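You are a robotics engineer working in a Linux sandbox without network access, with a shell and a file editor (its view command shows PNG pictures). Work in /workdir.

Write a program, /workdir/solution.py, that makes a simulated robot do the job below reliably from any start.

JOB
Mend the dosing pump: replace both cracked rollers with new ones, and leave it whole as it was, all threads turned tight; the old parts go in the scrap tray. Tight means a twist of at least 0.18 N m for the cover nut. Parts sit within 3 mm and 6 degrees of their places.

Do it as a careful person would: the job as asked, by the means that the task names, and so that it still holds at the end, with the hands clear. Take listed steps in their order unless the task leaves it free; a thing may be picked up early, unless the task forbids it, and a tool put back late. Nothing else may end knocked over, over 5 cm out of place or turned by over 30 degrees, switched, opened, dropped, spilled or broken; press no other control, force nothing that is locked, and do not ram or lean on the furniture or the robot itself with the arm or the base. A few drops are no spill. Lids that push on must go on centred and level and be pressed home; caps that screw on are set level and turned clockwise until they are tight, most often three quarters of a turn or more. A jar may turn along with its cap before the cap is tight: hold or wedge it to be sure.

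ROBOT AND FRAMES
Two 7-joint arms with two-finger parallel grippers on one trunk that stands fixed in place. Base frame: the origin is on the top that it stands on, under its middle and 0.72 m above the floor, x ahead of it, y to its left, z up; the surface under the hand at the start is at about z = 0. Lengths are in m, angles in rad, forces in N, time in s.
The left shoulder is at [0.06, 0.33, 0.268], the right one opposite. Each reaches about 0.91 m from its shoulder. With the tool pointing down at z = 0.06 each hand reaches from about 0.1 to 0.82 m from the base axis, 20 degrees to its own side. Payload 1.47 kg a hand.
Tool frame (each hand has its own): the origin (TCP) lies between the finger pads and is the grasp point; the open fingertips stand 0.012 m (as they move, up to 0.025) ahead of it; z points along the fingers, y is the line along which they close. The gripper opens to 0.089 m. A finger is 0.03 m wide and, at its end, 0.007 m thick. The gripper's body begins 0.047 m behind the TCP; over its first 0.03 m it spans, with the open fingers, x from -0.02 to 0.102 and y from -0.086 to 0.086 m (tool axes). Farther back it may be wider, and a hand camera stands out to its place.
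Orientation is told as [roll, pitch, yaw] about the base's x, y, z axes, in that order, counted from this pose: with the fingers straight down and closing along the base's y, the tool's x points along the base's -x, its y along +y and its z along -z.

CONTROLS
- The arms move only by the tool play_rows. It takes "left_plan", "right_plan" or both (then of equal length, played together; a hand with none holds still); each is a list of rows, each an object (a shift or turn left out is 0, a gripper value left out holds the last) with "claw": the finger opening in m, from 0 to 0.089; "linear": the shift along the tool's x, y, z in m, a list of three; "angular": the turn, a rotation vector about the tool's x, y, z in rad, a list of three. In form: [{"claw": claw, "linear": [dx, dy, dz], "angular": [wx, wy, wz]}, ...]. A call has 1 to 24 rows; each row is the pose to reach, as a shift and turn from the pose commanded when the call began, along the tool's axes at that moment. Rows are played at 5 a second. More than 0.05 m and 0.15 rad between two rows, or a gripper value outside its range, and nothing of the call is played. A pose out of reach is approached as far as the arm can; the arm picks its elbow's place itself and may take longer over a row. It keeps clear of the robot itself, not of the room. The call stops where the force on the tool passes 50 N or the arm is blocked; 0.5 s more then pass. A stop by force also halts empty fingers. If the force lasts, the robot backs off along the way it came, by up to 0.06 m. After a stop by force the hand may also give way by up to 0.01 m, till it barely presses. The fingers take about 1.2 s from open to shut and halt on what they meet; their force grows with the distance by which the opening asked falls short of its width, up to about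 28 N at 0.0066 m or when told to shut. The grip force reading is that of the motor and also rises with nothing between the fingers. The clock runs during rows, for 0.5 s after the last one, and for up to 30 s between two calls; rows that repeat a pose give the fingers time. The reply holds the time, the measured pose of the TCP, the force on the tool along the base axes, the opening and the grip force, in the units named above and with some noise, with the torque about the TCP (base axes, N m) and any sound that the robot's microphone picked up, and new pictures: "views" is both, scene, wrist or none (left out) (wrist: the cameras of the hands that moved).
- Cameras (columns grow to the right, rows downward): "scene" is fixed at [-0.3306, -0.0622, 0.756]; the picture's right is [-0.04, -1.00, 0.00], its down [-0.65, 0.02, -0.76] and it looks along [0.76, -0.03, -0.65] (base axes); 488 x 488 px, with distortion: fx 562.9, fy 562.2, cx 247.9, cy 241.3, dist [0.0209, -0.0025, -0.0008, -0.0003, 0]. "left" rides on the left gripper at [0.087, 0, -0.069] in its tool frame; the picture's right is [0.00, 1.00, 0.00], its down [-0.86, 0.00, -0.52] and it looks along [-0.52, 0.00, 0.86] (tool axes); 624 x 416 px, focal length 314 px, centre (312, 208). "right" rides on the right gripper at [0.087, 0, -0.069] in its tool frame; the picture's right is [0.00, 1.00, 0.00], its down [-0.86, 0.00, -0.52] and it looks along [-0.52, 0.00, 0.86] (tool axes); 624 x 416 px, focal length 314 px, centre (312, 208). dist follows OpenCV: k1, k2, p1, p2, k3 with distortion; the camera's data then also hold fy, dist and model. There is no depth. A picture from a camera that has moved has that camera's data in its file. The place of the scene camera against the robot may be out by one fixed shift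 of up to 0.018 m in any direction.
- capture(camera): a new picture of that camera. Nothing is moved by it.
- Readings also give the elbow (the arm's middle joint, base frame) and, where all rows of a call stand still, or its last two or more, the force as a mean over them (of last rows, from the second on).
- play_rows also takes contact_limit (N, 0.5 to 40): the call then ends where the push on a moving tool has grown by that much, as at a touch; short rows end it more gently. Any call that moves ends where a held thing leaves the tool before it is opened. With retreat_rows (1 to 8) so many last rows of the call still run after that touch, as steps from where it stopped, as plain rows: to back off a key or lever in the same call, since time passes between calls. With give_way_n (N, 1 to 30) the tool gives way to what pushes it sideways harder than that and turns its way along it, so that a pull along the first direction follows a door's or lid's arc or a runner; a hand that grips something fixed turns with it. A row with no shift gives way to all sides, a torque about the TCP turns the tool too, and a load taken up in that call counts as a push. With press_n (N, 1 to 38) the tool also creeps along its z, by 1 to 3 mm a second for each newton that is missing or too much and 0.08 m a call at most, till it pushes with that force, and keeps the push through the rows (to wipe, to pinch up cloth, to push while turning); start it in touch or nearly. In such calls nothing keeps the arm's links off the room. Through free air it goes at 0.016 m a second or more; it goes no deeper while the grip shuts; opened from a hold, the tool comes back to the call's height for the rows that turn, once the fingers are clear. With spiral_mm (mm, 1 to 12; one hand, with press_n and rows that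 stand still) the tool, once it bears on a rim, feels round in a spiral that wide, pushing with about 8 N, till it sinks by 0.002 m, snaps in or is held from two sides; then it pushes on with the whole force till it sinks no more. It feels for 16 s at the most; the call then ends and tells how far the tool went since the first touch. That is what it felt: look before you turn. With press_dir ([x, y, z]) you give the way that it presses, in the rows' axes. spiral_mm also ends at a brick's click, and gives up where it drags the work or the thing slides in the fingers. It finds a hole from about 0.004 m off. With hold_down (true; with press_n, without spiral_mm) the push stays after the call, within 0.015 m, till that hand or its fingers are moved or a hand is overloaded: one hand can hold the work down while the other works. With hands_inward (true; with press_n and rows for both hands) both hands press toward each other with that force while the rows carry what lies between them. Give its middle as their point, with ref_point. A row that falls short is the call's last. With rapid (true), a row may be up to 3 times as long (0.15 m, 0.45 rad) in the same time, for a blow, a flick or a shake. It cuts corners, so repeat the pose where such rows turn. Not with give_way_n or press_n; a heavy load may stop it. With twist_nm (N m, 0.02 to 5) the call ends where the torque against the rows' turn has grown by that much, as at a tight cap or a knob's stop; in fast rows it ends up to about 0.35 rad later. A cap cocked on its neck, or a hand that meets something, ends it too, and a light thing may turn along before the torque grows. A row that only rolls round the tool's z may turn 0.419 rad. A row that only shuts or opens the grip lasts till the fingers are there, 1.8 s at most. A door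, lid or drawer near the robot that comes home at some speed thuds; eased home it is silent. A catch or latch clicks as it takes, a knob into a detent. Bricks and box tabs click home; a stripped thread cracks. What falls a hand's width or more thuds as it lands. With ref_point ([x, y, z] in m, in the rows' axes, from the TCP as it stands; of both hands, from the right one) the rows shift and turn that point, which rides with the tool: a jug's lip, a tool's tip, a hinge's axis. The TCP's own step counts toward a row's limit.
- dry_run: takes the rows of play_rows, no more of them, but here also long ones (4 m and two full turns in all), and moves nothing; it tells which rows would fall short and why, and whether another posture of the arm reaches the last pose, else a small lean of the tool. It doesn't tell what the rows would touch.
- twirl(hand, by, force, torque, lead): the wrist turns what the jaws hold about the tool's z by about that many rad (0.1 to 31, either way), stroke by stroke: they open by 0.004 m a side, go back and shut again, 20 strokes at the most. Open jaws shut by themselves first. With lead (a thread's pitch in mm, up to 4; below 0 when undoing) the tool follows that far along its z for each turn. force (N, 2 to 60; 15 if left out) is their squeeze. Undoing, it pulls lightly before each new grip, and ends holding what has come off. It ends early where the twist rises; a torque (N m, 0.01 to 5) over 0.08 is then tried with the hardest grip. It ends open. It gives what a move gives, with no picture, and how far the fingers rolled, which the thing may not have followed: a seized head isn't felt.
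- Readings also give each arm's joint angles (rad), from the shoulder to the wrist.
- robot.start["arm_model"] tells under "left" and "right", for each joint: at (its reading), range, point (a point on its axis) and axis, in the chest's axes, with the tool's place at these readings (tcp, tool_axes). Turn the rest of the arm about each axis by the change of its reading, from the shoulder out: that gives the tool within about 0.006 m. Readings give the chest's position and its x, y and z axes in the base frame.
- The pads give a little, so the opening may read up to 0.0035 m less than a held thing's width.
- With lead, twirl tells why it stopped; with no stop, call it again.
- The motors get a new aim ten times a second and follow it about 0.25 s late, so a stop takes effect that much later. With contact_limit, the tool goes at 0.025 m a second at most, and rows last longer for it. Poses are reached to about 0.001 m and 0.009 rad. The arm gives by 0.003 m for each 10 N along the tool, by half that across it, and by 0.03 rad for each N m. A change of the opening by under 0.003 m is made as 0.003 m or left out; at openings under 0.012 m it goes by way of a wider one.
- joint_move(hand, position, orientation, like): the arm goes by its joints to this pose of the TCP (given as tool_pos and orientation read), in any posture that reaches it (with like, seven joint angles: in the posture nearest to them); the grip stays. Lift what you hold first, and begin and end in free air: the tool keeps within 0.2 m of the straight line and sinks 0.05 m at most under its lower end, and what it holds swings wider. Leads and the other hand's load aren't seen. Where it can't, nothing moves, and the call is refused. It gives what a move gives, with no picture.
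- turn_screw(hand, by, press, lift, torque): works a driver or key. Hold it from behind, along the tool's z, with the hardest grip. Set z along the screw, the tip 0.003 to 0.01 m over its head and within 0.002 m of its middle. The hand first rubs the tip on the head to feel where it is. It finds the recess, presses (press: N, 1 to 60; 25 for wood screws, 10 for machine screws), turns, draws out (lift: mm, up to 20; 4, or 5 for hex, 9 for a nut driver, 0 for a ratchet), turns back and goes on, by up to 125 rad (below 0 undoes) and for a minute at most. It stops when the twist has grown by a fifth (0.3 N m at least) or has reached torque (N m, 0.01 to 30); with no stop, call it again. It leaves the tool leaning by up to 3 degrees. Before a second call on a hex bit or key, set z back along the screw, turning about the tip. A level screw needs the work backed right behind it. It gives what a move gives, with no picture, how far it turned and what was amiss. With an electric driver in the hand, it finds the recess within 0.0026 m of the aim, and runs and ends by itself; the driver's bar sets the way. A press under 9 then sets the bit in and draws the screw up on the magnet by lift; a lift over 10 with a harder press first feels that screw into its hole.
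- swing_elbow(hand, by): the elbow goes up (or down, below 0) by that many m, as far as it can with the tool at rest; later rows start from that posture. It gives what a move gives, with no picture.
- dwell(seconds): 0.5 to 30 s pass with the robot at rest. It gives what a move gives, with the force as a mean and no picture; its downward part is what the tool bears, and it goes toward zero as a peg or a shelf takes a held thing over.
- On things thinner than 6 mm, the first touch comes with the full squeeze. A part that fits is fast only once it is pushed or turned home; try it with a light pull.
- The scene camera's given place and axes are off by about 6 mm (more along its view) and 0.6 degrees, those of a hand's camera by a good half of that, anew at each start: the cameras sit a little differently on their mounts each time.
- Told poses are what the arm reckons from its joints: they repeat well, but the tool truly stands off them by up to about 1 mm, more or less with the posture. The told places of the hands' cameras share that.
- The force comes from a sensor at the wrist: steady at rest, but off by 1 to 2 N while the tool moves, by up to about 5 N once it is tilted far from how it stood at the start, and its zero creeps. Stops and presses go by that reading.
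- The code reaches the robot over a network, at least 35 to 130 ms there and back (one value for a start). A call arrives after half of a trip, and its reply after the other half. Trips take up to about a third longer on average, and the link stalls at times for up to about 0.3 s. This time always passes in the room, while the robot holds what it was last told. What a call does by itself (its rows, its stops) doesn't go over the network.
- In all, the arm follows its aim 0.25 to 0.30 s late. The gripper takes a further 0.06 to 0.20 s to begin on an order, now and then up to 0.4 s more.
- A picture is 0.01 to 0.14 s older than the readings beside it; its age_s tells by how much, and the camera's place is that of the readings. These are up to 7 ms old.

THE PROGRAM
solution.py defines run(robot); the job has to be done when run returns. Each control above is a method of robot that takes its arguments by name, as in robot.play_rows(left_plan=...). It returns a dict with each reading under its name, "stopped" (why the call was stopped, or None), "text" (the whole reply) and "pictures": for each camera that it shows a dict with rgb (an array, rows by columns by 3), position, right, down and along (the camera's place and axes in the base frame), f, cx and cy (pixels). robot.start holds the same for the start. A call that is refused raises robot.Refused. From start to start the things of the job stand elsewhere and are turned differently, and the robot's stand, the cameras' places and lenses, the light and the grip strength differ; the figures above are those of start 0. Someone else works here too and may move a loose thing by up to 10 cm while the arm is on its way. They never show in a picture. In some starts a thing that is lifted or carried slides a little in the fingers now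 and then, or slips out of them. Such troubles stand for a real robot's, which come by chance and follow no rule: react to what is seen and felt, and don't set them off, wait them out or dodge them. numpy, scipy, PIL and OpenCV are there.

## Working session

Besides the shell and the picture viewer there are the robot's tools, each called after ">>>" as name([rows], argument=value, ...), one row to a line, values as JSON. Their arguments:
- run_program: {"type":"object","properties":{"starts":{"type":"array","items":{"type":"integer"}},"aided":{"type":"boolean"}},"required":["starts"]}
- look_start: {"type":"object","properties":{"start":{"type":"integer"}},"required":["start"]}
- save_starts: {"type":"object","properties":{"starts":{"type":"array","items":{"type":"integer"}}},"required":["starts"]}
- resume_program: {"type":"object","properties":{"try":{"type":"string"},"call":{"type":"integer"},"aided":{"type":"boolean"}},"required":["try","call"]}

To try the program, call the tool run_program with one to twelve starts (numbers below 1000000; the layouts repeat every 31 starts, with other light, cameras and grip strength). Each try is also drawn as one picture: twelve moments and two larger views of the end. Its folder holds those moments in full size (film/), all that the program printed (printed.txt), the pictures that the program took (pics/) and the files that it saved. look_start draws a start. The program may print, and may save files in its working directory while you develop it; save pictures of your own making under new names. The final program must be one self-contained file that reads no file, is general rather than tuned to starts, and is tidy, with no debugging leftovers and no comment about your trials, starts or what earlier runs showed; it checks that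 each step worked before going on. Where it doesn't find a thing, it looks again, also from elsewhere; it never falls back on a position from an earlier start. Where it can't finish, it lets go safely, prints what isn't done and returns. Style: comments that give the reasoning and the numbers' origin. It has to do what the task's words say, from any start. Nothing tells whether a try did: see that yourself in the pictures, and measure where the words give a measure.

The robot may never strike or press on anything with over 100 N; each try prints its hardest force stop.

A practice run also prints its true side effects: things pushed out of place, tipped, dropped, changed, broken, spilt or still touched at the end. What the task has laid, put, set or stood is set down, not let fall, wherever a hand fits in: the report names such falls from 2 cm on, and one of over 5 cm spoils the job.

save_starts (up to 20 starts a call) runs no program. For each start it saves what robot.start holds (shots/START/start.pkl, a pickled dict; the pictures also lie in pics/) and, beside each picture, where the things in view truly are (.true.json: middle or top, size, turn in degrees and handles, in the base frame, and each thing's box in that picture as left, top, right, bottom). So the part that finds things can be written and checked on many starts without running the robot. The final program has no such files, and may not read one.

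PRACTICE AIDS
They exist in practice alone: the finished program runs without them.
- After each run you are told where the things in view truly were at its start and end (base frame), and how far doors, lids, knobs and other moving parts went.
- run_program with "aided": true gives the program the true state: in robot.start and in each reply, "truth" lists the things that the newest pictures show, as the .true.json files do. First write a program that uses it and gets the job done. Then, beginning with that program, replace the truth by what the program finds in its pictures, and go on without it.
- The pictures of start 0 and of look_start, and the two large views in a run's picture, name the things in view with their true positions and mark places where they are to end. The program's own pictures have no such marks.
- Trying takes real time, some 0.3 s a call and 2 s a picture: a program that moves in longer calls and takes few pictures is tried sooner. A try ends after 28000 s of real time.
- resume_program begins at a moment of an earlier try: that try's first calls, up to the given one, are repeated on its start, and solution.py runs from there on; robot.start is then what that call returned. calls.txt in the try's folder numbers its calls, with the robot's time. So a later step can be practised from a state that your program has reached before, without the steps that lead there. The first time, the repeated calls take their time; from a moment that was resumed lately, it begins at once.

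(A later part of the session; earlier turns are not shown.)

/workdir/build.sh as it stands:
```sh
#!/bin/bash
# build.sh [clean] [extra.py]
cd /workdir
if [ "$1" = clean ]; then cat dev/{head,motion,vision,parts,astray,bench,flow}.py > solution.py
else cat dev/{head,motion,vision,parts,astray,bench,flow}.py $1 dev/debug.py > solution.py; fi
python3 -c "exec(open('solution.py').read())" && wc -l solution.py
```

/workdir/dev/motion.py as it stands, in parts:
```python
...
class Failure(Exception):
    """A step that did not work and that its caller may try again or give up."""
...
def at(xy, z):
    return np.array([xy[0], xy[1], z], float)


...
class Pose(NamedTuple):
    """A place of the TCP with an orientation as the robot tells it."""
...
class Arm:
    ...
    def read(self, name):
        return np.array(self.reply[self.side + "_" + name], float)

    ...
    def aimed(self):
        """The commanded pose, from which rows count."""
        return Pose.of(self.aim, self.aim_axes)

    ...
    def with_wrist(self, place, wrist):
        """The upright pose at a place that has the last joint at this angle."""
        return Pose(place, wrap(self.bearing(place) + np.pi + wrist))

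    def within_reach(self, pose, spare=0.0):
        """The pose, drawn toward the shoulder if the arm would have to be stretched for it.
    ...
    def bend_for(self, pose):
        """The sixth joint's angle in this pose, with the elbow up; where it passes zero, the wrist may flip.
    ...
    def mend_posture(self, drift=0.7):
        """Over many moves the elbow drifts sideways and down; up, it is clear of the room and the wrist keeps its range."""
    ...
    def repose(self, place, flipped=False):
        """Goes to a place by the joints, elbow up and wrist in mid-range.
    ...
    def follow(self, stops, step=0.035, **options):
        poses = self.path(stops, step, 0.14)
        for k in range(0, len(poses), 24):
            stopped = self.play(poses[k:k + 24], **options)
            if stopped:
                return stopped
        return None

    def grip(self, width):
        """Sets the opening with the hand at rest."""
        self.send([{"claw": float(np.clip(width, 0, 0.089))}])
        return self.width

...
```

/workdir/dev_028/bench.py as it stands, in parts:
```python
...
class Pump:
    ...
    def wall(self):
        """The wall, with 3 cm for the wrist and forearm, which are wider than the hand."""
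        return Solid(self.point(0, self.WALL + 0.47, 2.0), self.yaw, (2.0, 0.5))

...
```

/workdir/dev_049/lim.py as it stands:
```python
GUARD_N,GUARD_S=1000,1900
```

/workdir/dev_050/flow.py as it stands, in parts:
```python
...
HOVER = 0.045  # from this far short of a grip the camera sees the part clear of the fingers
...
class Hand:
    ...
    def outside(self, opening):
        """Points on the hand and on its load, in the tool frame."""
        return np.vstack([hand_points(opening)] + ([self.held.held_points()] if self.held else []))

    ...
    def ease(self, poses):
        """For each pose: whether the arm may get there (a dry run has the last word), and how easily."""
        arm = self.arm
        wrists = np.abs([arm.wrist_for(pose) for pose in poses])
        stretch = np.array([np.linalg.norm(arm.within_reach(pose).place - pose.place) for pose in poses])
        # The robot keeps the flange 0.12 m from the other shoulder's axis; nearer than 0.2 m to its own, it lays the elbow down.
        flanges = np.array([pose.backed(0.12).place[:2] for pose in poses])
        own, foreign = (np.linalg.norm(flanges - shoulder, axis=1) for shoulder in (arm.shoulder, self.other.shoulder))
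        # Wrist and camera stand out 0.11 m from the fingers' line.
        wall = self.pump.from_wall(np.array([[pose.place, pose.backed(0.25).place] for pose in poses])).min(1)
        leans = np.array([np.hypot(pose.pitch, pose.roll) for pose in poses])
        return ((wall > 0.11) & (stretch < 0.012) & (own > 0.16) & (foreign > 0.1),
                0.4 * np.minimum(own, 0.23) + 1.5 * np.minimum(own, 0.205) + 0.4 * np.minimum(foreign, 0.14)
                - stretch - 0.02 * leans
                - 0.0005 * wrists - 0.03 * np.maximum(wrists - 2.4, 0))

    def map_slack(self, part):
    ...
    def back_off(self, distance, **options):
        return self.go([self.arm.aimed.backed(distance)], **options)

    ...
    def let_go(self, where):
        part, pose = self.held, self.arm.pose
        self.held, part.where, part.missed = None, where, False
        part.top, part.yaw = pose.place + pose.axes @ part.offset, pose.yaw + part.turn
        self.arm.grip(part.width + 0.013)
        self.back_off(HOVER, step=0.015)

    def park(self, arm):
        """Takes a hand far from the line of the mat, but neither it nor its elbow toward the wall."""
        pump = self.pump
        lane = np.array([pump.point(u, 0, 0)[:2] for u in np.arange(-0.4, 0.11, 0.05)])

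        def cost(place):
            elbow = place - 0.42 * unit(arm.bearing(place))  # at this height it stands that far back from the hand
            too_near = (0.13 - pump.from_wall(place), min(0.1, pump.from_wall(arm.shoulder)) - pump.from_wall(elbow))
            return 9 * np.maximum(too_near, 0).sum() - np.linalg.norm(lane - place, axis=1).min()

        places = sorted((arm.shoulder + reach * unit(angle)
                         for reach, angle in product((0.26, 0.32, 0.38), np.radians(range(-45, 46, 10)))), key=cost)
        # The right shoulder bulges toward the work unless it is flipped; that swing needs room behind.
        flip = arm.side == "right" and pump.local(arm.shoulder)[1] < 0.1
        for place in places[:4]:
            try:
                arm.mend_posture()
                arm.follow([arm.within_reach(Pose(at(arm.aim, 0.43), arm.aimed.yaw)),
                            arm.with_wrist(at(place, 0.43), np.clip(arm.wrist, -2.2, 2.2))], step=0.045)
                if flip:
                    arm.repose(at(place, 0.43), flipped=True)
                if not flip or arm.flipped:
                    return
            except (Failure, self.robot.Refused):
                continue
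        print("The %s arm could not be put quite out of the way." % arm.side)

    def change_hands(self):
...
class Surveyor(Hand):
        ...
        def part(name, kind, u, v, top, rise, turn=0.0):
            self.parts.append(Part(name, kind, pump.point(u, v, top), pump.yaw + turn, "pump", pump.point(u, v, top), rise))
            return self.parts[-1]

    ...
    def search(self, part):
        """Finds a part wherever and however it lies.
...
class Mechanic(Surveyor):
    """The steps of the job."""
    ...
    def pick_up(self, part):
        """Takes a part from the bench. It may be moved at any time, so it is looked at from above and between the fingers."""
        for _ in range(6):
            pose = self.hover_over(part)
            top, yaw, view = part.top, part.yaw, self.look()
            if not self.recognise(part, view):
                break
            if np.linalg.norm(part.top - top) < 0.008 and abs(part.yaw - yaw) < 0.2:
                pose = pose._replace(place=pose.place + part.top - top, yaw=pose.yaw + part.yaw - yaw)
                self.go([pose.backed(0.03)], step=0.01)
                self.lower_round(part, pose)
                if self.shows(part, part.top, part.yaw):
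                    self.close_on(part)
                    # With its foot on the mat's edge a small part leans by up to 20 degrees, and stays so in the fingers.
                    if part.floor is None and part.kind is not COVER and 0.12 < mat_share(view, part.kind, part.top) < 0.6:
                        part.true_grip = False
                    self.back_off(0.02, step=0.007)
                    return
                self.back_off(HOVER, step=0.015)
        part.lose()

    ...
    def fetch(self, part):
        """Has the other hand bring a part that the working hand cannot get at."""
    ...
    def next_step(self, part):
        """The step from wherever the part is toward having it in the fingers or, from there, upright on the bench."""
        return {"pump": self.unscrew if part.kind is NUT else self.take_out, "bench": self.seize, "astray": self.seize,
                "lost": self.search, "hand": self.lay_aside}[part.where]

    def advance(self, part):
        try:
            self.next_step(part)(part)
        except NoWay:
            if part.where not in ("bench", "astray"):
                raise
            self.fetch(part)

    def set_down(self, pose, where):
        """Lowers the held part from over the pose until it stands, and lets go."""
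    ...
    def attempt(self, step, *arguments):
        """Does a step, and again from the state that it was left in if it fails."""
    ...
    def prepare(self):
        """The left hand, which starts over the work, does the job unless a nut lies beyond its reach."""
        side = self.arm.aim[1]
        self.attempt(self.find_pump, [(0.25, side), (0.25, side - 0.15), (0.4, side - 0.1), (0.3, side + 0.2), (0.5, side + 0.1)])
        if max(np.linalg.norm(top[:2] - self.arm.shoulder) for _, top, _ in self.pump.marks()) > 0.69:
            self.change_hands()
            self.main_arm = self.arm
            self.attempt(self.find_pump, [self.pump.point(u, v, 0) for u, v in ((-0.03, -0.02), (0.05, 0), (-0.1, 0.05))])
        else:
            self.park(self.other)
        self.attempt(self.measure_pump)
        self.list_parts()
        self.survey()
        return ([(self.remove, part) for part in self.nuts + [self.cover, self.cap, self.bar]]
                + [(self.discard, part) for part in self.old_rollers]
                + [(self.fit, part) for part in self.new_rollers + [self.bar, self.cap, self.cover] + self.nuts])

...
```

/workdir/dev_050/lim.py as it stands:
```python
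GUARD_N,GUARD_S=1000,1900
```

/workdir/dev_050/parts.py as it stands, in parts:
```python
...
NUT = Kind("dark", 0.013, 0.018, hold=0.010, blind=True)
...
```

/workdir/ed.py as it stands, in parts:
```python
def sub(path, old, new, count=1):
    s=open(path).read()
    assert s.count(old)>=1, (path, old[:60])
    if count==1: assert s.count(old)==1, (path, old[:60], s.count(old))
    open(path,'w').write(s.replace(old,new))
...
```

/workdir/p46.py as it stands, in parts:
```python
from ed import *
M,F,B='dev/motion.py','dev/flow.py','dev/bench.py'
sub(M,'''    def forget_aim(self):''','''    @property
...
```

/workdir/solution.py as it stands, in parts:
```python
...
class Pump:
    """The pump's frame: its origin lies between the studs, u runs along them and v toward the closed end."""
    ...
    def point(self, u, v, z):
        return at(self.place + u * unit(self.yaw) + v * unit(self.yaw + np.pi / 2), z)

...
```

```bash
cd /workdir; python3 - <<'E'
from ed import sub
M='dev/motion.py'; F='dev/flow.py'
sub(F,'''        leans = np.array([np.hypot(pose.pitch, pose.roll) for pose in poses])
        return ((wall > 0.11) & (stretch < 0.012) & (own > 0.16) & (foreign > 0.1),
                0.4 * np.minimum(own, 0.23) + 1.5 * np.minimum(own, 0.205) + 0.4 * np.minimum(foreign, 0.14)
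                - stretch - 0.02 * leans
                - 0.0005 * wrists - 0.03 * np.maximum(wrists - 2.4, 0))
''','''        leans, bends = np.array([(np.hypot(pose.pitch, pose.roll), arm.bend_for(pose)) for pose in poses]).T
        return ((wall > 0.11) & (stretch < 0.012) & (own > 0.16) & (foreign > 0.1),
                0.4 * np.minimum(own, 0.23) + 1.5 * np.minimum(own, 0.205) + 0.4 * np.minimum(foreign, 0.14)
                - stretch - 0.02 * leans - 0.04 * np.maximum(0.1 - bends, 0)
                - 0.0005 * wrists - 0.03 * np.maximum(wrists - 2.4, 0))
''')
sub(F,'''        self.arm.grip(part.width + 0.013)
        self.back_off(HOVER, step=0.015)

    def park(self, arm):
        """Takes a hand far from the line of the mat, but neither it nor its elbow toward the wall."""
''','''        self.arm.grip(part.width + 0.013)
        with suppress(NoWay):  # a leaning hand may have the trunk behind it; the next way begins upward
            self.back_off(HOVER, step=0.015)

    def park(self, arm):
        """Takes a hand far from the line of the mat, but neither it nor its elbow toward the wall."""
''')
sub(F,'''        for place in places[:4]:
            try:
                arm.mend_posture()
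                arm.follow([arm.within_reach(Pose(at(arm.aim, 0.43), arm.aimed.yaw)),
                            arm.with_wrist(at(place, 0.43), np.clip(arm.wrist, -2.2, 2.2))], step=0.045)
                if flip:
                    arm.repose(at(place, 0.43), flipped=True)
                if not flip or arm.flipped:
                    return
            except (Failure, self.robot.Refused):
                continue
        print("The %s arm could not be put quite out of the way." % arm.side)
''','''        for place in places[:4]:
            with suppress(Failure, self.robot.Refused):
                arm.mend_posture()
                arm.follow([arm.within_reach(Pose(at(arm.aim, 0.43), arm.aimed.yaw)),
                            arm.with_wrist(at(place, 0.43), np.clip(arm.wrist, -2.2, 2.2))], step=0.045)
                if flip:
                    arm.repose(at(place, 0.43), flipped=True)
                if not flip or arm.flipped:
                    break
        if np.linalg.norm(lane - arm.aim[:2], axis=1).min() < 0.12:  # the two hands would meet over the mat
            raise Failure("the %s arm cannot be put out of the way" % arm.side)
''')
sub(F,'''    def advance(self, part):
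        try:
            self.next_step(part)(part)
        except NoWay:
            if part.where not in ("bench", "astray"):
                raise
            self.fetch(part)
''','''    def advance(self, part):
        step = self.next_step(part)
        try:
            step(part)
        except NoWay:
            if step != self.seize:
                raise
            self.fetch(part)
''')
sub(F,'''            if np.linalg.norm(part.top - top) < 0.008 and abs(part.yaw - yaw) < 0.2:
                pose = pose._replace(place=pose.place + part.top - top, yaw=pose.yaw + part.yaw - yaw)
''','''            pose = pose._replace(place=pose.place + part.top - top, yaw=pose.yaw + part.yaw - yaw)
            room = self.room([pose], self.outside(self.arm.width), part)[0][0]
            if np.linalg.norm(part.top - top) < 0.008 and abs(part.yaw - yaw) < 0.2 and room > 0:
''')
E
grep -h "park ->" runs/04[4-9]_*/log.txt runs/050_*/log.txt | sed 's/.*park -> //' | cut -d']' -f1 | sort | uniq -c | sort -rn | head -5
python3 - <<'E'
import glob,re,numpy as np
exec(open('/workdir/solution.py').read().split('# ---- practice only')[0])
D={}
for f in sorted(glob.glob('/workdir/runs/04[4-9]_*/log.txt')+glob.glob('/workdir/runs/050_*/log.txt')):
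    t=open(f).read()
    m=re.search(r"measure_pump -> \((\[.*?\]), \(?(-?[\d.]+)",t)
    if not m: continue
    p=Pump(np.array(eval(m.group(1)))/1000,float(m.group(2)))
    lane = np.array([p.point(u, 0, 0)[:2] for u in np.arange(-0.4, 0.11, 0.05)])
    for m in re.finditer(r"park -> \('(\w+)', (\[.*?\])",t):
        d=np.linalg.norm(lane-np.array(eval(m.group(2)))[:2]/1000,axis=1).min()
        D.setdefault((int(f.split('start')[1][:3])%31,m.group(1)),[]).append(round(d,2))
print(sorted((min(v),k) for k,v in D.items()))
E
```

```text
      1 ('right', [427.5, -231.9, 430.4
      1 ('right', [426.8, -232.1, 430.1
      1 ('right', [329.5, -597.8, 429.9
      1 ('right', [329.2, -597.9, 430.5
      1 ('right', [329.1, -598.5, 430.2
[(np.float64(0.08), (8, 'left')), (np.float64(0.08), (8, 'right')), (np.float64(0.26), (5, 'left')), (np.float64(0.26), (11, 'right')), (np.float64(0.26), (16, 'left')), (np.float64(0.26), (22, 'right')), (np.float64(0.26), (23, 'left')), (np.float64(0.27), (10, 'right')), (np.float64(0.32), (12, 'right')), (np.float64(0.32), (14, 'right')), (np.float64(0.32), (15, 'right')), (np.float64(0.32), (30, 'right')), (np.float64(0.34), (0, 'right')), (np.float64(0.34), (1, 'left')), (np.float64(0.34), (3, 'right')), (np.float64(0.34), (6, 'right')), (np.float64(0.35), (2, 'right')), (np.float64(0.35), (4, 'right')), (np.float64(0.35), (7, 'right')), (np.float64(0.35), (17, 'right')), (np.float64(0.35), (24, 'right')), (np.float64(0.35), (25, 'right')), (np.float64(0.35), (26, 'right')), (np.float64(0.35), (27, 'right')), (np.float64(0.35), (28, 'right')), (np.float64(0.36), (2, 'left')), (np.float64(0.36), (13, 'right')), (np.float64(0.36), (18, 'right')), (np.float64(0.36), (19, 'right')), (np.float64(0.37), (20, 'right')), (np.float64(0.39), (21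, 'right')), (np.float64(0.39), (29, 'left')), (np.float64(0.39), (29, 'right')), (np.float64(0.42), (12, 'left')), (np.float64(0.42), (14, 'left')), (np.float64(0.43), (1, 'right')), (np.float64(0.45), (11, 'left'))]
```

```bash
cd /workdir; python3 - <<'E'
from ed import sub
F='dev/flow.py'
sub(F,"axis=1).min() < 0.12:  # the two hands","axis=1).min() < 0.2:  # the two hands")
sub(F,"            self.park(self.other)\n","            self.attempt(self.park, self.other)\n")
E
./build.sh dev/lim.py
python3 - <<'E'
import glob,re
n=0
for f in sorted(glob.glob('/workdir/runs/0[1-5]*_*/log.txt')):
    t=open(f).read()
    if 'find_pump' not in t: continue
    drop='TESTDROP' in t
    L=t.split('\n'); last=''
    n+=1
    ev=[]
    for i,l in enumerate(L):
        m=re.match(r'\[\d+ \d+s\] (\w+) (.*)',l)
        if m: last=m.group(1)+' '+m.group(2)
        if 'held thing left' in l and not any('TESTDROP' in x for x in L[max(0,i-3):i]):
            p=re.search(r' p (\[.*?\])',l)
            ev.append((last,p.group(1) if p else ''))
    if ev: print(f[14:26],'DROPTEST' if drop else '',ev,'OK' if 'is mended' in t else 'fail')
print(n)
E
```

```text
2229 solution.py
022_start109  [('put_in cover', '[330.2, -380.3, 235.8]')] OK
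022_start122  [('lay_aside nut', '[286.4, -255.4, 54.8]')] fail
023_start135  [('take_out cover', '[261.8, -250.7, 182.8]')] fail
026_start160 DROPTEST [('lay_aside cover', '[312.5, -456.9, 238.9]')] fail
026_start168 DROPTEST [('lay_aside nut', '[120.7, -147.7, 186.9]')] fail
027_start207  [('lay_aside nut', '[159.6, 5.1, 129.6]')] fail
028_start218  [('lay_aside new roller', '[312.9, -156.6, 155.2]')] fail
028_start221  [('lay_aside nut', '[346.4, 48.7, 183.2]')] OK
028_start238  [('lay_aside new roller', '[279.3, -56.2, 220.4]')] fail
028_start246  [('pick_up rotor cap', '[248.3, -266.1, 50.0]')] OK
031_start251  [('lay_aside nut', '[362.1, -47.9, 183.0]')] fail
044_start218 DROPTEST [('take_out cover', '[162.3, -99.7, 164.6]')] fail
044_start302 DROPTEST [('put_in nut', '[363.3, -432.3, 177.7]')] OK
048_start321 DROPTEST [('lay_aside nut', '[366.9, -14.2, 81.4]')] OK
049_start336  [('put_in cover', '[266.4, 89.5, 231.3]')] OK
050_start339  [('lay_aside rotor cap', '[150.5, 0.3, 170.1]'), ('lay_aside new roller', '[191.8, -20.9, 300.0]')] OK
050_start347  [('lay_aside nut', '[455.3, -109.3, 71.9]')] OK
050_start349  [('put_in rotor cap', '[254.2, -123.1, 179.5]')] fail
151
```

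```bash
cd /workdir; cat > dev/drop3.py <<'E'
GUARD_N,GUARD_S=1400,2000
def DROP(part,n,rnd): return n<=1 and rnd.random()<(0.45 if part.kind is NUT else 0.6)
_prep=Mechanic.prepare
Mechanic.prepare=lambda self:_prep(self)[:4]
E
./build.sh dev/drop3.py
```

```text
2232 solution.py
```

>>> run_program(starts=[350,351,352,353,354,355,356,357,358,359,360,361], aided=true)

```text
start 350: the program ran to its end; ended at 644 s after 1400 calls; force stops 0; side effects: none; picture: runs/052_start350/film.png
truly, at the start (base frame, m): pump tube middle [0.361, -0.276, 0.063], turned -45.0 degrees; roller middle [0.29, -0.094, 0.015], turned -43.0 degrees; roller middle [0.36, -0.106, 0.015], turned 179.0 degrees; rotor bar middle [0.369, -0.267, 0.082], turned -45.0 degrees; pump cover middle [0.362, -0.274, 0.088], turned -45.0 degrees; rotor cap middle [0.369, -0.267, 0.094], turned -45.0 degrees; cover nut middle [0.318, -0.231, 0.118], turned -45.0 degrees; cover nut middle [0.406, -0.318, 0.118], turned -45.0 degrees; cracked roller middle [0.355, -0.253, 0.065], turned -45.0 degrees; cracked roller middle [0.384, -0.282, 0.065], turned -45.0 degrees; scrap top [0.087, -0.098, 0.007], turned 141.0 degrees; leaflet middle [0.511, -0.031, 0.133], turned -51.0 degrees; scrap screen middle [0.629, -0.42, 0.017], turned 46.0 degrees; wash arm middle [0.603, -0.613, 0.016], turned -45.0 degrees; rinse arm middle [0.652, -0.571, 0.014], turned -45.0 degrees
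truly, at the end (base frame, m): pump tube middle [0.361, -0.275, 0.063], turned -44.0 degrees; roller middle [0.29, -0.094, 0.015], turned -43.0 degrees; roller middle [0.36, -0.106, 0.015], turned 179.0 degrees; rotor bar middle [0.369, -0.267, 0.082], turned -45.0 degrees; pump cover middle [0.333, -0.514, 0.037], turned -105.0 degrees; rotor cap middle [0.244, 0.018, 0.01], turned 19.0 degrees; cover nut middle [0.258, -0.151, 0.012], turned 108.0 degrees; cover nut middle [0.239, -0.056, 0.012], turned -74.0 degrees; cracked roller middle [0.355, -0.253, 0.065], turned -45.0 degrees; cracked roller middle [0.384, -0.282, 0.065], turned -45.0 degrees; scrap top [0.087, -0.098, 0.007], turned 141.0 degrees; scrap tray middle [0.087, -0.098, 0.018], turned 141.0 degrees; leaflet middle [0.511, -0.031, 0.133], turned -51.0 degrees
Trying again: the cover slipped out of the fingers
Trying again: the rotor cap slipped out of the fingers
Trying again: the rotor cap is not to be seen
Trying again: the rotor cap is not to be seen
GUARD ABORT
calls 1401 dry 1169 robot 640 s wall 1358 s elbow (0.452, 'right', 35)

start 351: the program ran to its end; ended at 339 s after 181 calls; force stops 0; side effects: none; picture: runs/052_start351/film.png
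truly, at the start (base frame, m): pump tube middle [0.15, 0.04, 0.063], turned 180.0 degrees; roller middle [0.32, 0.072, 0.015], turned -143.0 degrees; roller middle [0.313, 0.015, 0.015], turned -7.0 degrees; rotor bar middle [0.15, 0.028, 0.082], turned 180.0 degrees; pump cover middle [0.15, 0.038, 0.088], turned 180.0 degrees; rotor cap middle [0.15, 0.028, 0.094], turned 180.0 degrees; cover nut middle [0.212, 0.038, 0.118], turned 180.0 degrees; cover nut middle [0.088, 0.038, 0.118], turned 180.0 degrees; cracked roller middle [0.17, 0.028, 0.065], turned 180.0 degrees; scrap top [0.54, 0.045, 0.007], turned 180.0 degrees; leaflet middle [0.367, -0.268, 0.134], turned 163.0 degrees; scrap tray middle [0.54, 0.045, 0.018], turned 180.0 degrees
truly, at the end (base frame, m): roller middle [0.32, 0.072, 0.015], turned -143.0 degrees; roller middle [0.313, 0.015, 0.015], turned -7.0 degrees; pump cover middle [0.33, 0.171, 0.039], turned 165.0 degrees; rotor cap middle [0.377, 0.035, 0.01], turned 115.0 degrees; cover nut middle [0.285, -0.05, 0.012], turned 8.0 degrees; cover nut middle [0.354, -0.036, 0.012], turned -92.0 degrees; scrap top [0.54, 0.045, 0.007], turned 180.0 degrees; scrap tray middle [0.54, 0.045, 0.018], turned 180.0 degrees; leaflet middle [0.367, -0.268, 0.134], turned 163.0 degrees
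Trying again: the cover slipped out of the fingers
Trying again: the rotor cap slipped out of the fingers
The pump is mended.
calls 181 dry 27 robot 339 s wall 261 s elbow (0.3322, 'left', 10)

start 352: the program ran to its end; ended at 474 s after 237 calls; force stops 0; side effects: none; picture: runs/052_start352/film.png
truly, at the start (base frame, m): pump tube middle [0.26, -0.25, 0.063], turned -90.0 degrees; roller middle [0.333, -0.108, 0.015], turned 141.0 degrees; roller middle [0.377, -0.197, 0.015], turned -63.0 degrees; rotor bar middle [0.272, -0.25, 0.082], turned -90.0 degrees; pump cover middle [0.262, -0.25, 0.088], turned -90.0 degrees; rotor cap middle [0.272, -0.25, 0.094], turned -90.0 degrees; cover nut middle [0.262, -0.188, 0.118], turned -90.0 degrees; cover nut middle [0.262, -0.312, 0.118], turned -90.0 degrees; cracked roller middle [0.272, -0.229, 0.065], turned -90.0 degrees; cracked roller middle [0.272, -0.271, 0.065], turned -90.0 degrees; leaflet middle [0.544, -0.031, 0.133], turned -87.0 degrees; scrap screen middle [0.348, -0.542, 0.017], turned 1.0 degrees; scrap tray middle [0.161, -0.064, 0.018], turned 90.0 degrees; rinse arm middle [0.257, -0.665, 0.014], turned -90.0 degrees
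truly, at the end (base frame, m): pump tube middle [0.26, -0.25, 0.063], turned -90.0 degrees; roller middle [0.333, -0.108, 0.015], turned 141.0 degrees; roller middle [0.377, -0.197, 0.015], turned -63.0 degrees; rotor bar middle [0.272, -0.25, 0.082], turned -90.0 degrees; pump cover middle [0.257, 0.11, 0.04], turned -90.0 degrees; rotor cap middle [0.366, 0.205, 0.01], turned -19.0 degrees; cover nut middle [0.296, -0.055, 0.012], turned -175.0 degrees; cover nut middle [0.366, -0.045, 0.012], turned 153.0 degrees; cracked roller middle [0.272, -0.229, 0.065], turned -90.0 degrees; cracked roller middle [0.272, -0.271, 0.065], turned -90.0 degrees; leaflet middle [0.544, -0.031, 0.133], turned -87.0 degrees; scrap screen middle [0.348, -0.542, 0.017], turned 1.0 degrees; scrap screen middle [0.35, -0.703, 0.017], turned -1.0 degrees; rinse arm middle [0.257, -0.665, 0.014], turned -90.0 degrees; scrap tray middle [0.161, -0.064, 0.018], turned 90.0 degrees; pump barrel middle [0.375, 0.56, 0.049], turned -90.0 degrees
Trying again: the nut slipped out of the fingers
Trying again: the rotor cap slipped out of the fingers
The pump is mended.
calls 237 dry 46 robot 474 s wall 378 s elbow (0.4079, 'left', 138)

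start 353: the program ran to its end; ended at 668 s after 317 calls; force stops 0; side effects: none; picture: runs/052_start353/film.png
truly, at the start (base frame, m): pump tube middle [0.21, -0.2, 0.063], turned -90.0 degrees; roller middle [0.358, -0.171, 0.015], turned 77.0 degrees; roller middle [0.101, -0.142, 0.012], turned 112.0 degrees; rotor bar middle [0.222, -0.2, 0.082], turned -90.0 degrees; pump cover middle [0.212, -0.2, 0.088], turned -90.0 degrees; rotor cap middle [0.222, -0.2, 0.094], turned -90.0 degrees; cover nut middle [0.212, -0.138, 0.118], turned -90.0 degrees; cover nut middle [0.212, -0.262, 0.118], turned -90.0 degrees; cracked roller middle [0.222, -0.179, 0.065], turned -90.0 degrees; cracked roller middle [0.222, -0.221, 0.065], turned -90.0 degrees; scrap top [0.146, 0.055, 0.007], turned 86.0 degrees; scrap screen middle [0.298, -0.492, 0.017], turned 1.0 degrees; leaflet middle [0.536, -0.01, 0.133], turned -90.0 degrees; scrap screen middle [0.3, -0.653, 0.017], turned -1.0 degrees; scrap tray middle [0.146, 0.055, 0.018], turned 86.0 degrees
truly, at the end (base frame, m): pump tube middle [0.21, -0.2, 0.063], turned -90.0 degrees; roller middle [0.358, -0.171, 0.015], turned 77.0 degrees; roller middle [0.101, -0.142, 0.012], turned 112.0 degrees; rotor bar middle [0.222, -0.2, 0.082], turned -90.0 degrees; pump cover middle [0.325, -0.011, 0.04], turned -90.0 degrees; rotor cap middle [0.322, 0.205, 0.01], turned -166.0 degrees; cover nut middle [0.282, 0.136, 0.012], turned 70.0 degrees; cover nut middle [0.195, -0.054, 0.012], turned 155.0 degrees; cracked roller middle [0.222, -0.179, 0.065], turned -90.0 degrees; cracked roller middle [0.222, -0.221, 0.065], turned -90.0 degrees; scrap top [0.146, 0.055, 0.007], turned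 86.0 degrees; scrap tray middle [0.146, 0.055, 0.018], turned 86.0 degrees; leaflet middle [0.536, -0.01, 0.133], turned -90.0 degrees; scrap screen middle [0.3, -0.653, 0.017], turned -1.0 degrees; scrap screen middle [0.298, -0.492, 0.017], turned 1.0 degrees; rinse arm middle [0.207, -0.615, 0.014], turned -90.0 degrees
Trying again: the nut slipped out of the fingers
Trying again: the cover slipped out of the fingers
Trying again: the cover slipped out of the fingers
Trying again: the rotor cap slipped out of the fingers
The pump is mended.
calls 317 dry 80 robot 668 s wall 552 s elbow (0.357, 'left', 292)

start 354: the program ran to its end; ended at 339 s after 168 calls; force stops 0; side effects: none; picture: runs/052_start354/film.png
truly, at the start (base frame, m): pump tube middle [0.26, -0.15, 0.063], turned -90.0 degrees; roller middle [0.366, -0.216, 0.015], turned -20.0 degrees; roller middle [0.226, 0.122, 0.015], turned -76.0 degrees; rotor bar middle [0.272, -0.15, 0.082], turned -90.0 degrees; pump cover middle [0.262, -0.15, 0.088], turned -90.0 degrees; rotor cap middle [0.272, -0.15, 0.094], turned -90.0 degrees; cover nut middle [0.262, -0.088, 0.118], turned -90.0 degrees; cover nut middle [0.262, -0.212, 0.118], turned -90.0 degrees; cracked roller middle [0.272, -0.129, 0.065], turned -90.0 degrees; cracked roller middle [0.272, -0.171, 0.065], turned -90.0 degrees; scrap top [0.255, 0.24, 0.007], turned -90.0 degrees; leaflet middle [0.581, 0.041, 0.133], turned -84.0 degrees; scrap tray middle [0.255, 0.24, 0.018], turned -90.0 degrees; scrap screen middle [0.348, -0.442, 0.017], turned 1.0 degrees
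truly, at the end (base frame, m): pump tube middle [0.26, -0.15, 0.063], turned -90.0 degrees; roller middle [0.366, -0.216, 0.015], turned -20.0 degrees; roller middle [0.226, 0.122, 0.015], turned -76.0 degrees; rotor bar middle [0.272, -0.15, 0.082], turned -90.0 degrees; pump cover middle [0.295, 0.05, 0.04], turned -120.0 degrees; rotor cap middle [0.39, -0.15, 0.01], turned 20.0 degrees; cover nut middle [0.131, -0.15, 0.009], turned 74.0 degrees; cover nut middle [0.134, -0.046, 0.009], turned 126.0 degrees; cracked roller middle [0.272, -0.129, 0.065], turned -90.0 degrees; cracked roller middle [0.272, -0.171, 0.065], turned -90.0 degrees; scrap top [0.255, 0.24, 0.007], turned -90.0 degrees; leaflet middle [0.581, 0.041, 0.133], turned -84.0 degrees; scrap screen middle [0.348, -0.442, 0.017], turned 1.0 degrees; scrap screen middle [0.35, -0.603, 0.017], turned -1.0 degrees; rinse arm middle [0.257, -0.565, 0.014], turned -90.0 degrees; wash arm middle [0.193, -0.56, 0.016], turned -90.0 degrees
Trying again: the nut slipped out of the fingers
The pump is mended.
calls 168 dry 26 robot 338 s wall 283 s elbow (0.4709, 'left', 164)

start 355: the program ran to its end; ended at 376 s after 200 calls; force stops 0; side effects: none; picture: runs/052_start355/film.png
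truly, at the start (base frame, m): pump tube middle [0.21, -0.2, 0.063], turned -90.0 degrees; roller middle [0.169, -0.309, 0.015], turned -89.0 degrees; roller middle [0.153, -0.013, 0.015], turned -16.0 degrees; rotor bar middle [0.222, -0.2, 0.082], turned -90.0 degrees; pump cover middle [0.212, -0.2, 0.088], turned -90.0 degrees; rotor cap middle [0.222, -0.2, 0.094], turned -90.0 degrees; cover nut middle [0.212, -0.138, 0.118], turned -90.0 degrees; cover nut middle [0.212, -0.262, 0.118], turned -90.0 degrees; cracked roller middle [0.222, -0.179, 0.065], turned -90.0 degrees; cracked roller middle [0.222, -0.221, 0.065], turned -90.0 degrees; scrap top [0.176, 0.137, 0.007], turned -14.0 degrees; leaflet middle [0.527, -0.065, 0.133], turned -81.0 degrees; scrap screen middle [0.298, -0.492, 0.017], turned 1.0 degrees; scrap tray middle [0.176, 0.137, 0.018], turned -14.0 degrees
truly, at the end (base frame, m): pump tube middle [0.21, -0.2, 0.063], turned -90.0 degrees; roller middle [0.169, -0.309, 0.015], turned -89.0 degrees; roller middle [0.153, -0.013, 0.015], turned -16.0 degrees; rotor bar middle [0.222, -0.2, 0.082], turned -90.0 degrees; pump cover middle [0.341, 0.385, 0.037], turned 0.0 degrees; rotor cap middle [0.271, -0.069, 0.01], turned -80.0 degrees; cover nut middle [0.334, -0.161, 0.012], turned -146.0 degrees; cover nut middle [0.298, 0.122, 0.012], turned 176.0 degrees; cracked roller middle [0.222, -0.179, 0.065], turned -90.0 degrees; cracked roller middle [0.222, -0.221, 0.065], turned -90.0 degrees; scrap top [0.176, 0.137, 0.007], turned -14.0 degrees; leaflet middle [0.527, -0.065, 0.133], turned -81.0 degrees; scrap tray middle [0.176, 0.137, 0.018], turned -14.0 degrees; scrap screen middle [0.3, -0.653, 0.017], turned -1.0 degrees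; scrap screen middle [0.298, -0.492, 0.017], turned 1.0 degrees; rinse arm middle [0.207, -0.615, 0.014], turned -90.0 degrees
Trying again: the nut slipped out of the fingers
Trying again: the nut slipped out of the fingers
Trying again: the cover slipped out of the fingers
The pump is mended.
calls 200 dry 45 robot 376 s wall 316 s elbow (0.4089, 'left', 125)

start 356: the program ran to its end; ended at 318 s after 167 calls; force stops 0; side effects: none; picture: runs/052_start356/film.png
truly, at the start (base frame, m): pump tube middle [0.21, -0.2, 0.063], turned -90.0 degrees; roller middle [0.168, -0.025, 0.015], turned 166.0 degrees; roller middle [0.044, -0.169, 0.012], turned -150.0 degrees; rotor bar middle [0.222, -0.2, 0.082], turned -90.0 degrees; pump cover middle [0.212, -0.2, 0.088], turned -90.0 degrees; rotor cap middle [0.222, -0.2, 0.094], turned -90.0 degrees; cover nut middle [0.212, -0.138, 0.118], turned -90.0 degrees; cover nut middle [0.212, -0.262, 0.118], turned -90.0 degrees; cracked roller middle [0.222, -0.179, 0.065], turned -90.0 degrees; cracked roller middle [0.222, -0.221, 0.065], turned -90.0 degrees; scrap top [0.153, 0.138, 0.007], turned 85.0 degrees; leaflet middle [0.549, -0.106, 0.133], turned -95.0 degrees; scrap screen middle [0.298, -0.492, 0.017], turned 1.0 degrees; scrap screen middle [0.3, -0.653, 0.017], turned -1.0 degrees; wash arm middle [0.143, -0.61, 0.016], turned -90.0 degrees; scrap tray middle [0.153, 0.138, 0.018], turned 85.0 degrees
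truly, at the end (base frame, m): pump tube middle [0.21, -0.2, 0.063], turned -90.0 degrees; roller middle [0.168, -0.025, 0.015], turned 166.0 degrees; roller middle [0.044, -0.169, 0.012], turned -150.0 degrees; rotor bar middle [0.222, -0.2, 0.082], turned -90.0 degrees; pump cover middle [0.271, -0.016, 0.04], turned 180.0 degrees; rotor cap middle [0.334, -0.23, 0.01], turned 21.0 degrees; cover nut middle [0.345, -0.165, 0.012], turned -172.0 degrees; cover nut middle [0.28, 0.104, 0.012], turned 177.0 degrees; cracked roller middle [0.222, -0.179, 0.065], turned -90.0 degrees; cracked roller middle [0.222, -0.221, 0.065], turned -90.0 degrees; scrap top [0.153, 0.138, 0.007], turned 85.0 degrees; leaflet middle [0.549, -0.106, 0.133], turned -95.0 degrees; scrap screen middle [0.298, -0.492, 0.017], turned 1.0 degrees; scrap screen middle [0.3, -0.653, 0.017], turned -1.0 degrees; rinse arm middle [0.207, -0.615, 0.014], turned -90.0 degrees
Trying again: the cover slipped out of the fingers
The pump is mended.
calls 167 dry 35 robot 318 s wall 248 s elbow (0.4309, 'left', 73)

start 357: the program ran to its end; ended at 432 s after 219 calls; force stops 0; side effects: none; picture: runs/052_start357/film.png
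truly, at the start (base frame, m): pump tube middle [0.361, -0.276, 0.063], turned -45.0 degrees; roller middle [0.227, -0.293, 0.012], turned 173.0 degrees; roller middle [0.293, -0.161, 0.015], turned 130.0 degrees; rotor bar middle [0.369, -0.267, 0.082], turned -45.0 degrees; pump cover middle [0.362, -0.274, 0.088], turned -45.0 degrees; rotor cap middle [0.369, -0.267, 0.094], turned -45.0 degrees; cover nut middle [0.318, -0.231, 0.118], turned -45.0 degrees; cover nut middle [0.406, -0.318, 0.118], turned -45.0 degrees; cracked roller middle [0.355, -0.253, 0.065], turned -45.0 degrees; cracked roller middle [0.384, -0.282, 0.065], turned -45.0 degrees; scrap top [0.163, -0.05, 0.007], turned 101.0 degrees; leaflet middle [0.421, 0.038, 0.133], turned -44.0 degrees; scrap screen middle [0.629, -0.42, 0.017], turned 46.0 degrees
truly, at the end (base frame, m): pump tube middle [0.361, -0.276, 0.063], turned -45.0 degrees; roller middle [0.227, -0.293, 0.012], turned 173.0 degrees; roller middle [0.293, -0.161, 0.015], turned 130.0 degrees; rotor bar middle [0.369, -0.267, 0.082], turned -45.0 degrees; pump cover middle [0.301, -0.484, 0.037], turned -30.0 degrees; rotor cap middle [0.394, -0.586, 0.007], turned -112.0 degrees; cover nut middle [0.341, -0.115, 0.012], turned 90.0 degrees; cover nut middle [0.305, -0.056, 0.012], turned -79.0 degrees; cracked roller middle [0.355, -0.253, 0.065], turned -45.0 degrees; cracked roller middle [0.384, -0.282, 0.065], turned -45.0 degrees; scrap top [0.163, -0.05, 0.007], turned 101.0 degrees; rinse arm middle [0.652, -0.571, 0.014], turned -45.0 degrees; leaflet middle [0.423, 0.043, 0.133], turned -43.0 degrees; scrap screen middle [0.629, -0.42, 0.017], turned 46.0 degrees
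Trying again: the cover slipped out of the fingers
Trying again: the rotor cap slipped out of the fingers
The pump is mended.
calls 219 dry 39 robot 432 s wall 330 s elbow (0.3201, 'right', 195)

start 358: the program ran to its end; ended at 402 s after 209 calls; force stops 0; side effects: none; picture: runs/052_start358/film.png
truly, at the start (base frame, m): pump tube middle [0.26, -0.15, 0.063], turned -90.0 degrees; roller middle [0.352, -0.272, 0.015], turned -70.0 degrees; roller middle [0.37, -0.125, 0.015], turned 80.0 degrees; rotor bar middle [0.272, -0.15, 0.082], turned -90.0 degrees; pump cover middle [0.262, -0.15, 0.088], turned -90.0 degrees; rotor cap middle [0.272, -0.15, 0.094], turned -90.0 degrees; cover nut middle [0.262, -0.088, 0.118], turned -90.0 degrees; cover nut middle [0.262, -0.212, 0.118], turned -90.0 degrees; scrap top [0.255, 0.24, 0.007], turned -90.0 degrees; scrap screen middle [0.348, -0.442, 0.017], turned 1.0 degrees; leaflet middle [0.589, -0.038, 0.133], turned -81.0 degrees; scrap screen middle [0.35, -0.603, 0.017], turned -1.0 degrees; scrap tray middle [0.255, 0.24, 0.018], turned -90.0 degrees
truly, at the end (base frame, m): pump tube middle [0.26, -0.15, 0.063], turned -90.0 degrees; roller middle [0.352, -0.272, 0.015], turned -70.0 degrees; roller middle [0.37, -0.125, 0.015], turned 80.0 degrees; rotor bar middle [0.272, -0.15, 0.082], turned -90.0 degrees; pump cover middle [0.26, 0.055, 0.04], turned -180.0 degrees; rotor cap middle [0.39, -0.18, 0.01], turned -20.0 degrees; cover nut middle [0.39, -0.061, 0.012], turned -45.0 degrees; cover nut middle [0.119, -0.152, 0.009], turned 5.0 degrees; cracked roller middle [0.272, -0.129, 0.065], turned -90.0 degrees; cracked roller middle [0.272, -0.171, 0.065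], turned -90.0 degrees; scrap top [0.255, 0.24, 0.007], turned -90.0 degrees; leaflet middle [0.589, -0.038, 0.133], turned -81.0 degrees; scrap screen middle [0.348, -0.442, 0.017], turned 1.0 degrees; scrap screen middle [0.35, -0.603, 0.017], turned -1.0 degrees; rinse arm middle [0.257, -0.565, 0.014], turned -90.0 degrees; wash arm middle [0.193, -0.56, 0.016], turned -90.0 degrees
Trying again: the nut slipped out of the fingers
The pump is mended.
calls 209 dry 48 robot 402 s wall 365 s elbow (0.3899, 'left', 127)

start 359: the program ran to its end; ended at 368 s after 184 calls; force stops 0; side effects: none; picture: runs/052_start359/film.png
truly, at the start (base frame, m): pump tube middle [0.26, -0.15, 0.063], turned -90.0 degrees; roller middle [0.312, -0.269, 0.015], turned -169.0 degrees; roller middle [0.167, -0.261, 0.015], turned 47.0 degrees; rotor bar middle [0.272, -0.15, 0.082], turned -90.0 degrees; pump cover middle [0.262, -0.15, 0.088], turned -90.0 degrees; rotor cap middle [0.272, -0.15, 0.094], turned -90.0 degrees; cover nut middle [0.262, -0.088, 0.118], turned -90.0 degrees; cover nut middle [0.262, -0.212, 0.118], turned -90.0 degrees; cracked roller middle [0.272, -0.129, 0.065], turned -90.0 degrees; leaflet middle [0.559, 0.033, 0.133], turned -82.0 degrees; scrap screen middle [0.348, -0.442, 0.017], turned 1.0 degrees; scrap screen middle [0.35, -0.603, 0.017], turned -1.0 degrees; rinse arm middle [0.257, -0.565, 0.014], turned -90.0 degrees; wash arm middle [0.193, -0.56, 0.016], turned -90.0 degrees; scrap tray middle [0.255, 0.24, 0.018], turned -90.0 degrees
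truly, at the end (base frame, m): pump tube middle [0.26, -0.15, 0.063], turned -90.0 degrees; roller middle [0.312, -0.269, 0.015], turned -169.0 degrees; roller middle [0.167, -0.261, 0.015], turned 47.0 degrees; rotor bar middle [0.272, -0.15, 0.082], turned -90.0 degrees; pump cover middle [0.26, 0.055, 0.04], turned -179.0 degrees; rotor cap middle [0.172, -0.149, 0.01], turned -141.0 degrees; cover nut middle [0.395, -0.15, 0.012], turned -88.0 degrees; cover nut middle [0.372, -0.048, 0.012], turned -178.0 degrees; cracked roller middle [0.272, -0.129, 0.065], turned -90.0 degrees; cracked roller middle [0.272, -0.171, 0.065], turned -90.0 degrees; scrap top [0.255, 0.24, 0.007], turned -90.0 degrees; scrap screen middle [0.35, -0.603, 0.017], turned -1.0 degrees; rinse arm middle [0.257, -0.565, 0.014], turned -90.0 degrees; wash arm middle [0.193, -0.56, 0.016], turned -90.0 degrees; scrap screen middle [0.348, -0.442, 0.017], turned 1.0 degrees
Trying again: the nut slipped out of the fingers
Trying again: the nut slipped out of the fingers
Trying again: the rotor cap slipped out of the fingers
The pump is mended.
calls 184 dry 33 robot 368 s wall 299 s elbow (0.4129, 'left', 69)

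start 360: the program ran to its end; ended at 480 s after 233 calls; force stops 0; side effects: none; picture: runs/052_start360/film.png
truly, at the start (base frame, m): pump tube middle [0.26, -0.15, 0.063], turned -90.0 degrees; roller middle [0.12, -0.227, 0.012], turned -90.0 degrees; roller middle [0.377, -0.114, 0.015], turned 139.0 degrees; rotor bar middle [0.272, -0.15, 0.082], turned -90.0 degrees; pump cover middle [0.262, -0.15, 0.088], turned -90.0 degrees; rotor cap middle [0.272, -0.15, 0.094], turned -90.0 degrees; cover nut middle [0.262, -0.088, 0.118], turned -90.0 degrees; cover nut middle [0.262, -0.212, 0.118], turned -90.0 degrees; cracked roller middle [0.272, -0.129, 0.065], turned -90.0 degrees; cracked roller middle [0.272, -0.171, 0.065], turned -90.0 degrees; scrap top [0.255, 0.24, 0.007], turned -90.0 degrees; scrap screen middle [0.348, -0.442, 0.017], turned 1.0 degrees; leaflet middle [0.575, -0.048, 0.133], turned -74.0 degrees; rinse arm middle [0.257, -0.565, 0.014], turned -90.0 degrees; scrap screen middle [0.35, -0.603, 0.017], turned -1.0 degrees; scrap tray middle [0.255, 0.24, 0.018], turned -90.0 degrees
truly, at the end (base frame, m): pump tube middle [0.26, -0.15, 0.063], turned -90.0 degrees; roller middle [0.12, -0.227, 0.012], turned -90.0 degrees; roller middle [0.377, -0.114, 0.015], turned 139.0 degrees; rotor bar middle [0.272, -0.15, 0.082], turned -90.0 degrees; pump cover middle [0.25, 0.066, 0.04], turned -90.0 degrees; rotor cap middle [0.379, 0.225, 0.01], turned -20.0 degrees; cover nut middle [0.395, -0.21, 0.012], turned -123.0 degrees; cover nut middle [0.367, 0.054, 0.012], turned 73.0 degrees; cracked roller middle [0.272, -0.129, 0.065], turned -90.0 degrees; cracked roller middle [0.272, -0.171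, 0.065], turned -90.0 degrees; scrap top [0.255, 0.24, 0.007], turned -90.0 degrees; scrap tray middle [0.255, 0.24, 0.018], turned -90.0 degrees; leaflet middle [0.575, -0.048, 0.133], turned -74.0 degrees; scrap screen middle [0.35, -0.603, 0.017], turned -1.0 degrees; rinse arm middle [0.257, -0.565, 0.014], turned -90.0 degrees; wash arm middle [0.193, -0.56, 0.016], turned -90.0 degrees
Trying again: the nut slipped out of the fingers
Trying again: the nut slipped out of the fingers
Trying again: the cover slipped out of the fingers
The pump is mended.
calls 233 dry 47 robot 480 s wall 386 s elbow (0.3902, 'left', 173)

start 361: the program ran to its end; ended at 336 s after 167 calls; force stops 0; side effects: none; picture: runs/052_start361/film.png
truly, at the start (base frame, m): pump tube middle [0.21, -0.15, 0.063], turned -90.0 degrees; roller middle [0.312, -0.09, 0.015], turned 164.0 degrees; roller middle [0.131, -0.028, 0.015], turned -176.0 degrees; rotor bar middle [0.222, -0.15, 0.082], turned -90.0 degrees; pump cover middle [0.212, -0.15, 0.088], turned -90.0 degrees; rotor cap middle [0.222, -0.15, 0.094], turned -90.0 degrees; cover nut middle [0.212, -0.088, 0.118], turned -90.0 degrees; cover nut middle [0.212, -0.212, 0.118], turned -90.0 degrees; cracked roller middle [0.222, -0.129, 0.065], turned -90.0 degrees; scrap top [0.171, 0.168, 0.007], turned -161.0 degrees; scrap screen middle [0.298, -0.442, 0.017], turned 1.0 degrees; leaflet middle [0.532, -0.06, 0.133], turned -100.0 degrees; scrap screen middle [0.3, -0.603, 0.017], turned -1.0 degrees
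truly, at the end (base frame, m): pump tube middle [0.211, -0.149, 0.063], turned -89.0 degrees; roller middle [0.312, -0.09, 0.015], turned 164.0 degrees; roller middle [0.131, -0.028, 0.015], turned -176.0 degrees; rotor bar middle [0.222, -0.15, 0.082], turned -90.0 degrees; pump cover middle [0.34, 0.435, 0.037], turned 0.0 degrees; rotor cap middle [0.271, -0.02, 0.01], turned -80.0 degrees; cover nut middle [0.19, 0.005, 0.012], turned -34.0 degrees; cover nut middle [0.226, 0.054, 0.012], turned -177.0 degrees; cracked roller middle [0.222, -0.129, 0.065], turned -90.0 degrees; cracked roller middle [0.222, -0.171, 0.065], turned -90.0 degrees; scrap top [0.171, 0.168, 0.007], turned -161.0 degrees; leaflet middle [0.532, -0.06, 0.133], turned -100.0 degrees; scrap tray middle [0.171, 0.168, 0.018], turned -161.0 degrees; scrap screen middle [0.3, -0.603, 0.017], turned -1.0 degrees; rinse arm middle [0.207, -0.565, 0.014], turned -90.0 degrees; scrap screen middle [0.298, -0.442, 0.017], turned 1.0 degrees
Trying again: the nut slipped out of the fingers
Trying again: the cover slipped out of the fingers
The pump is mended.
calls 167 dry 28 robot 336 s wall 281 s elbow (0.4531, 'left', 107)
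```

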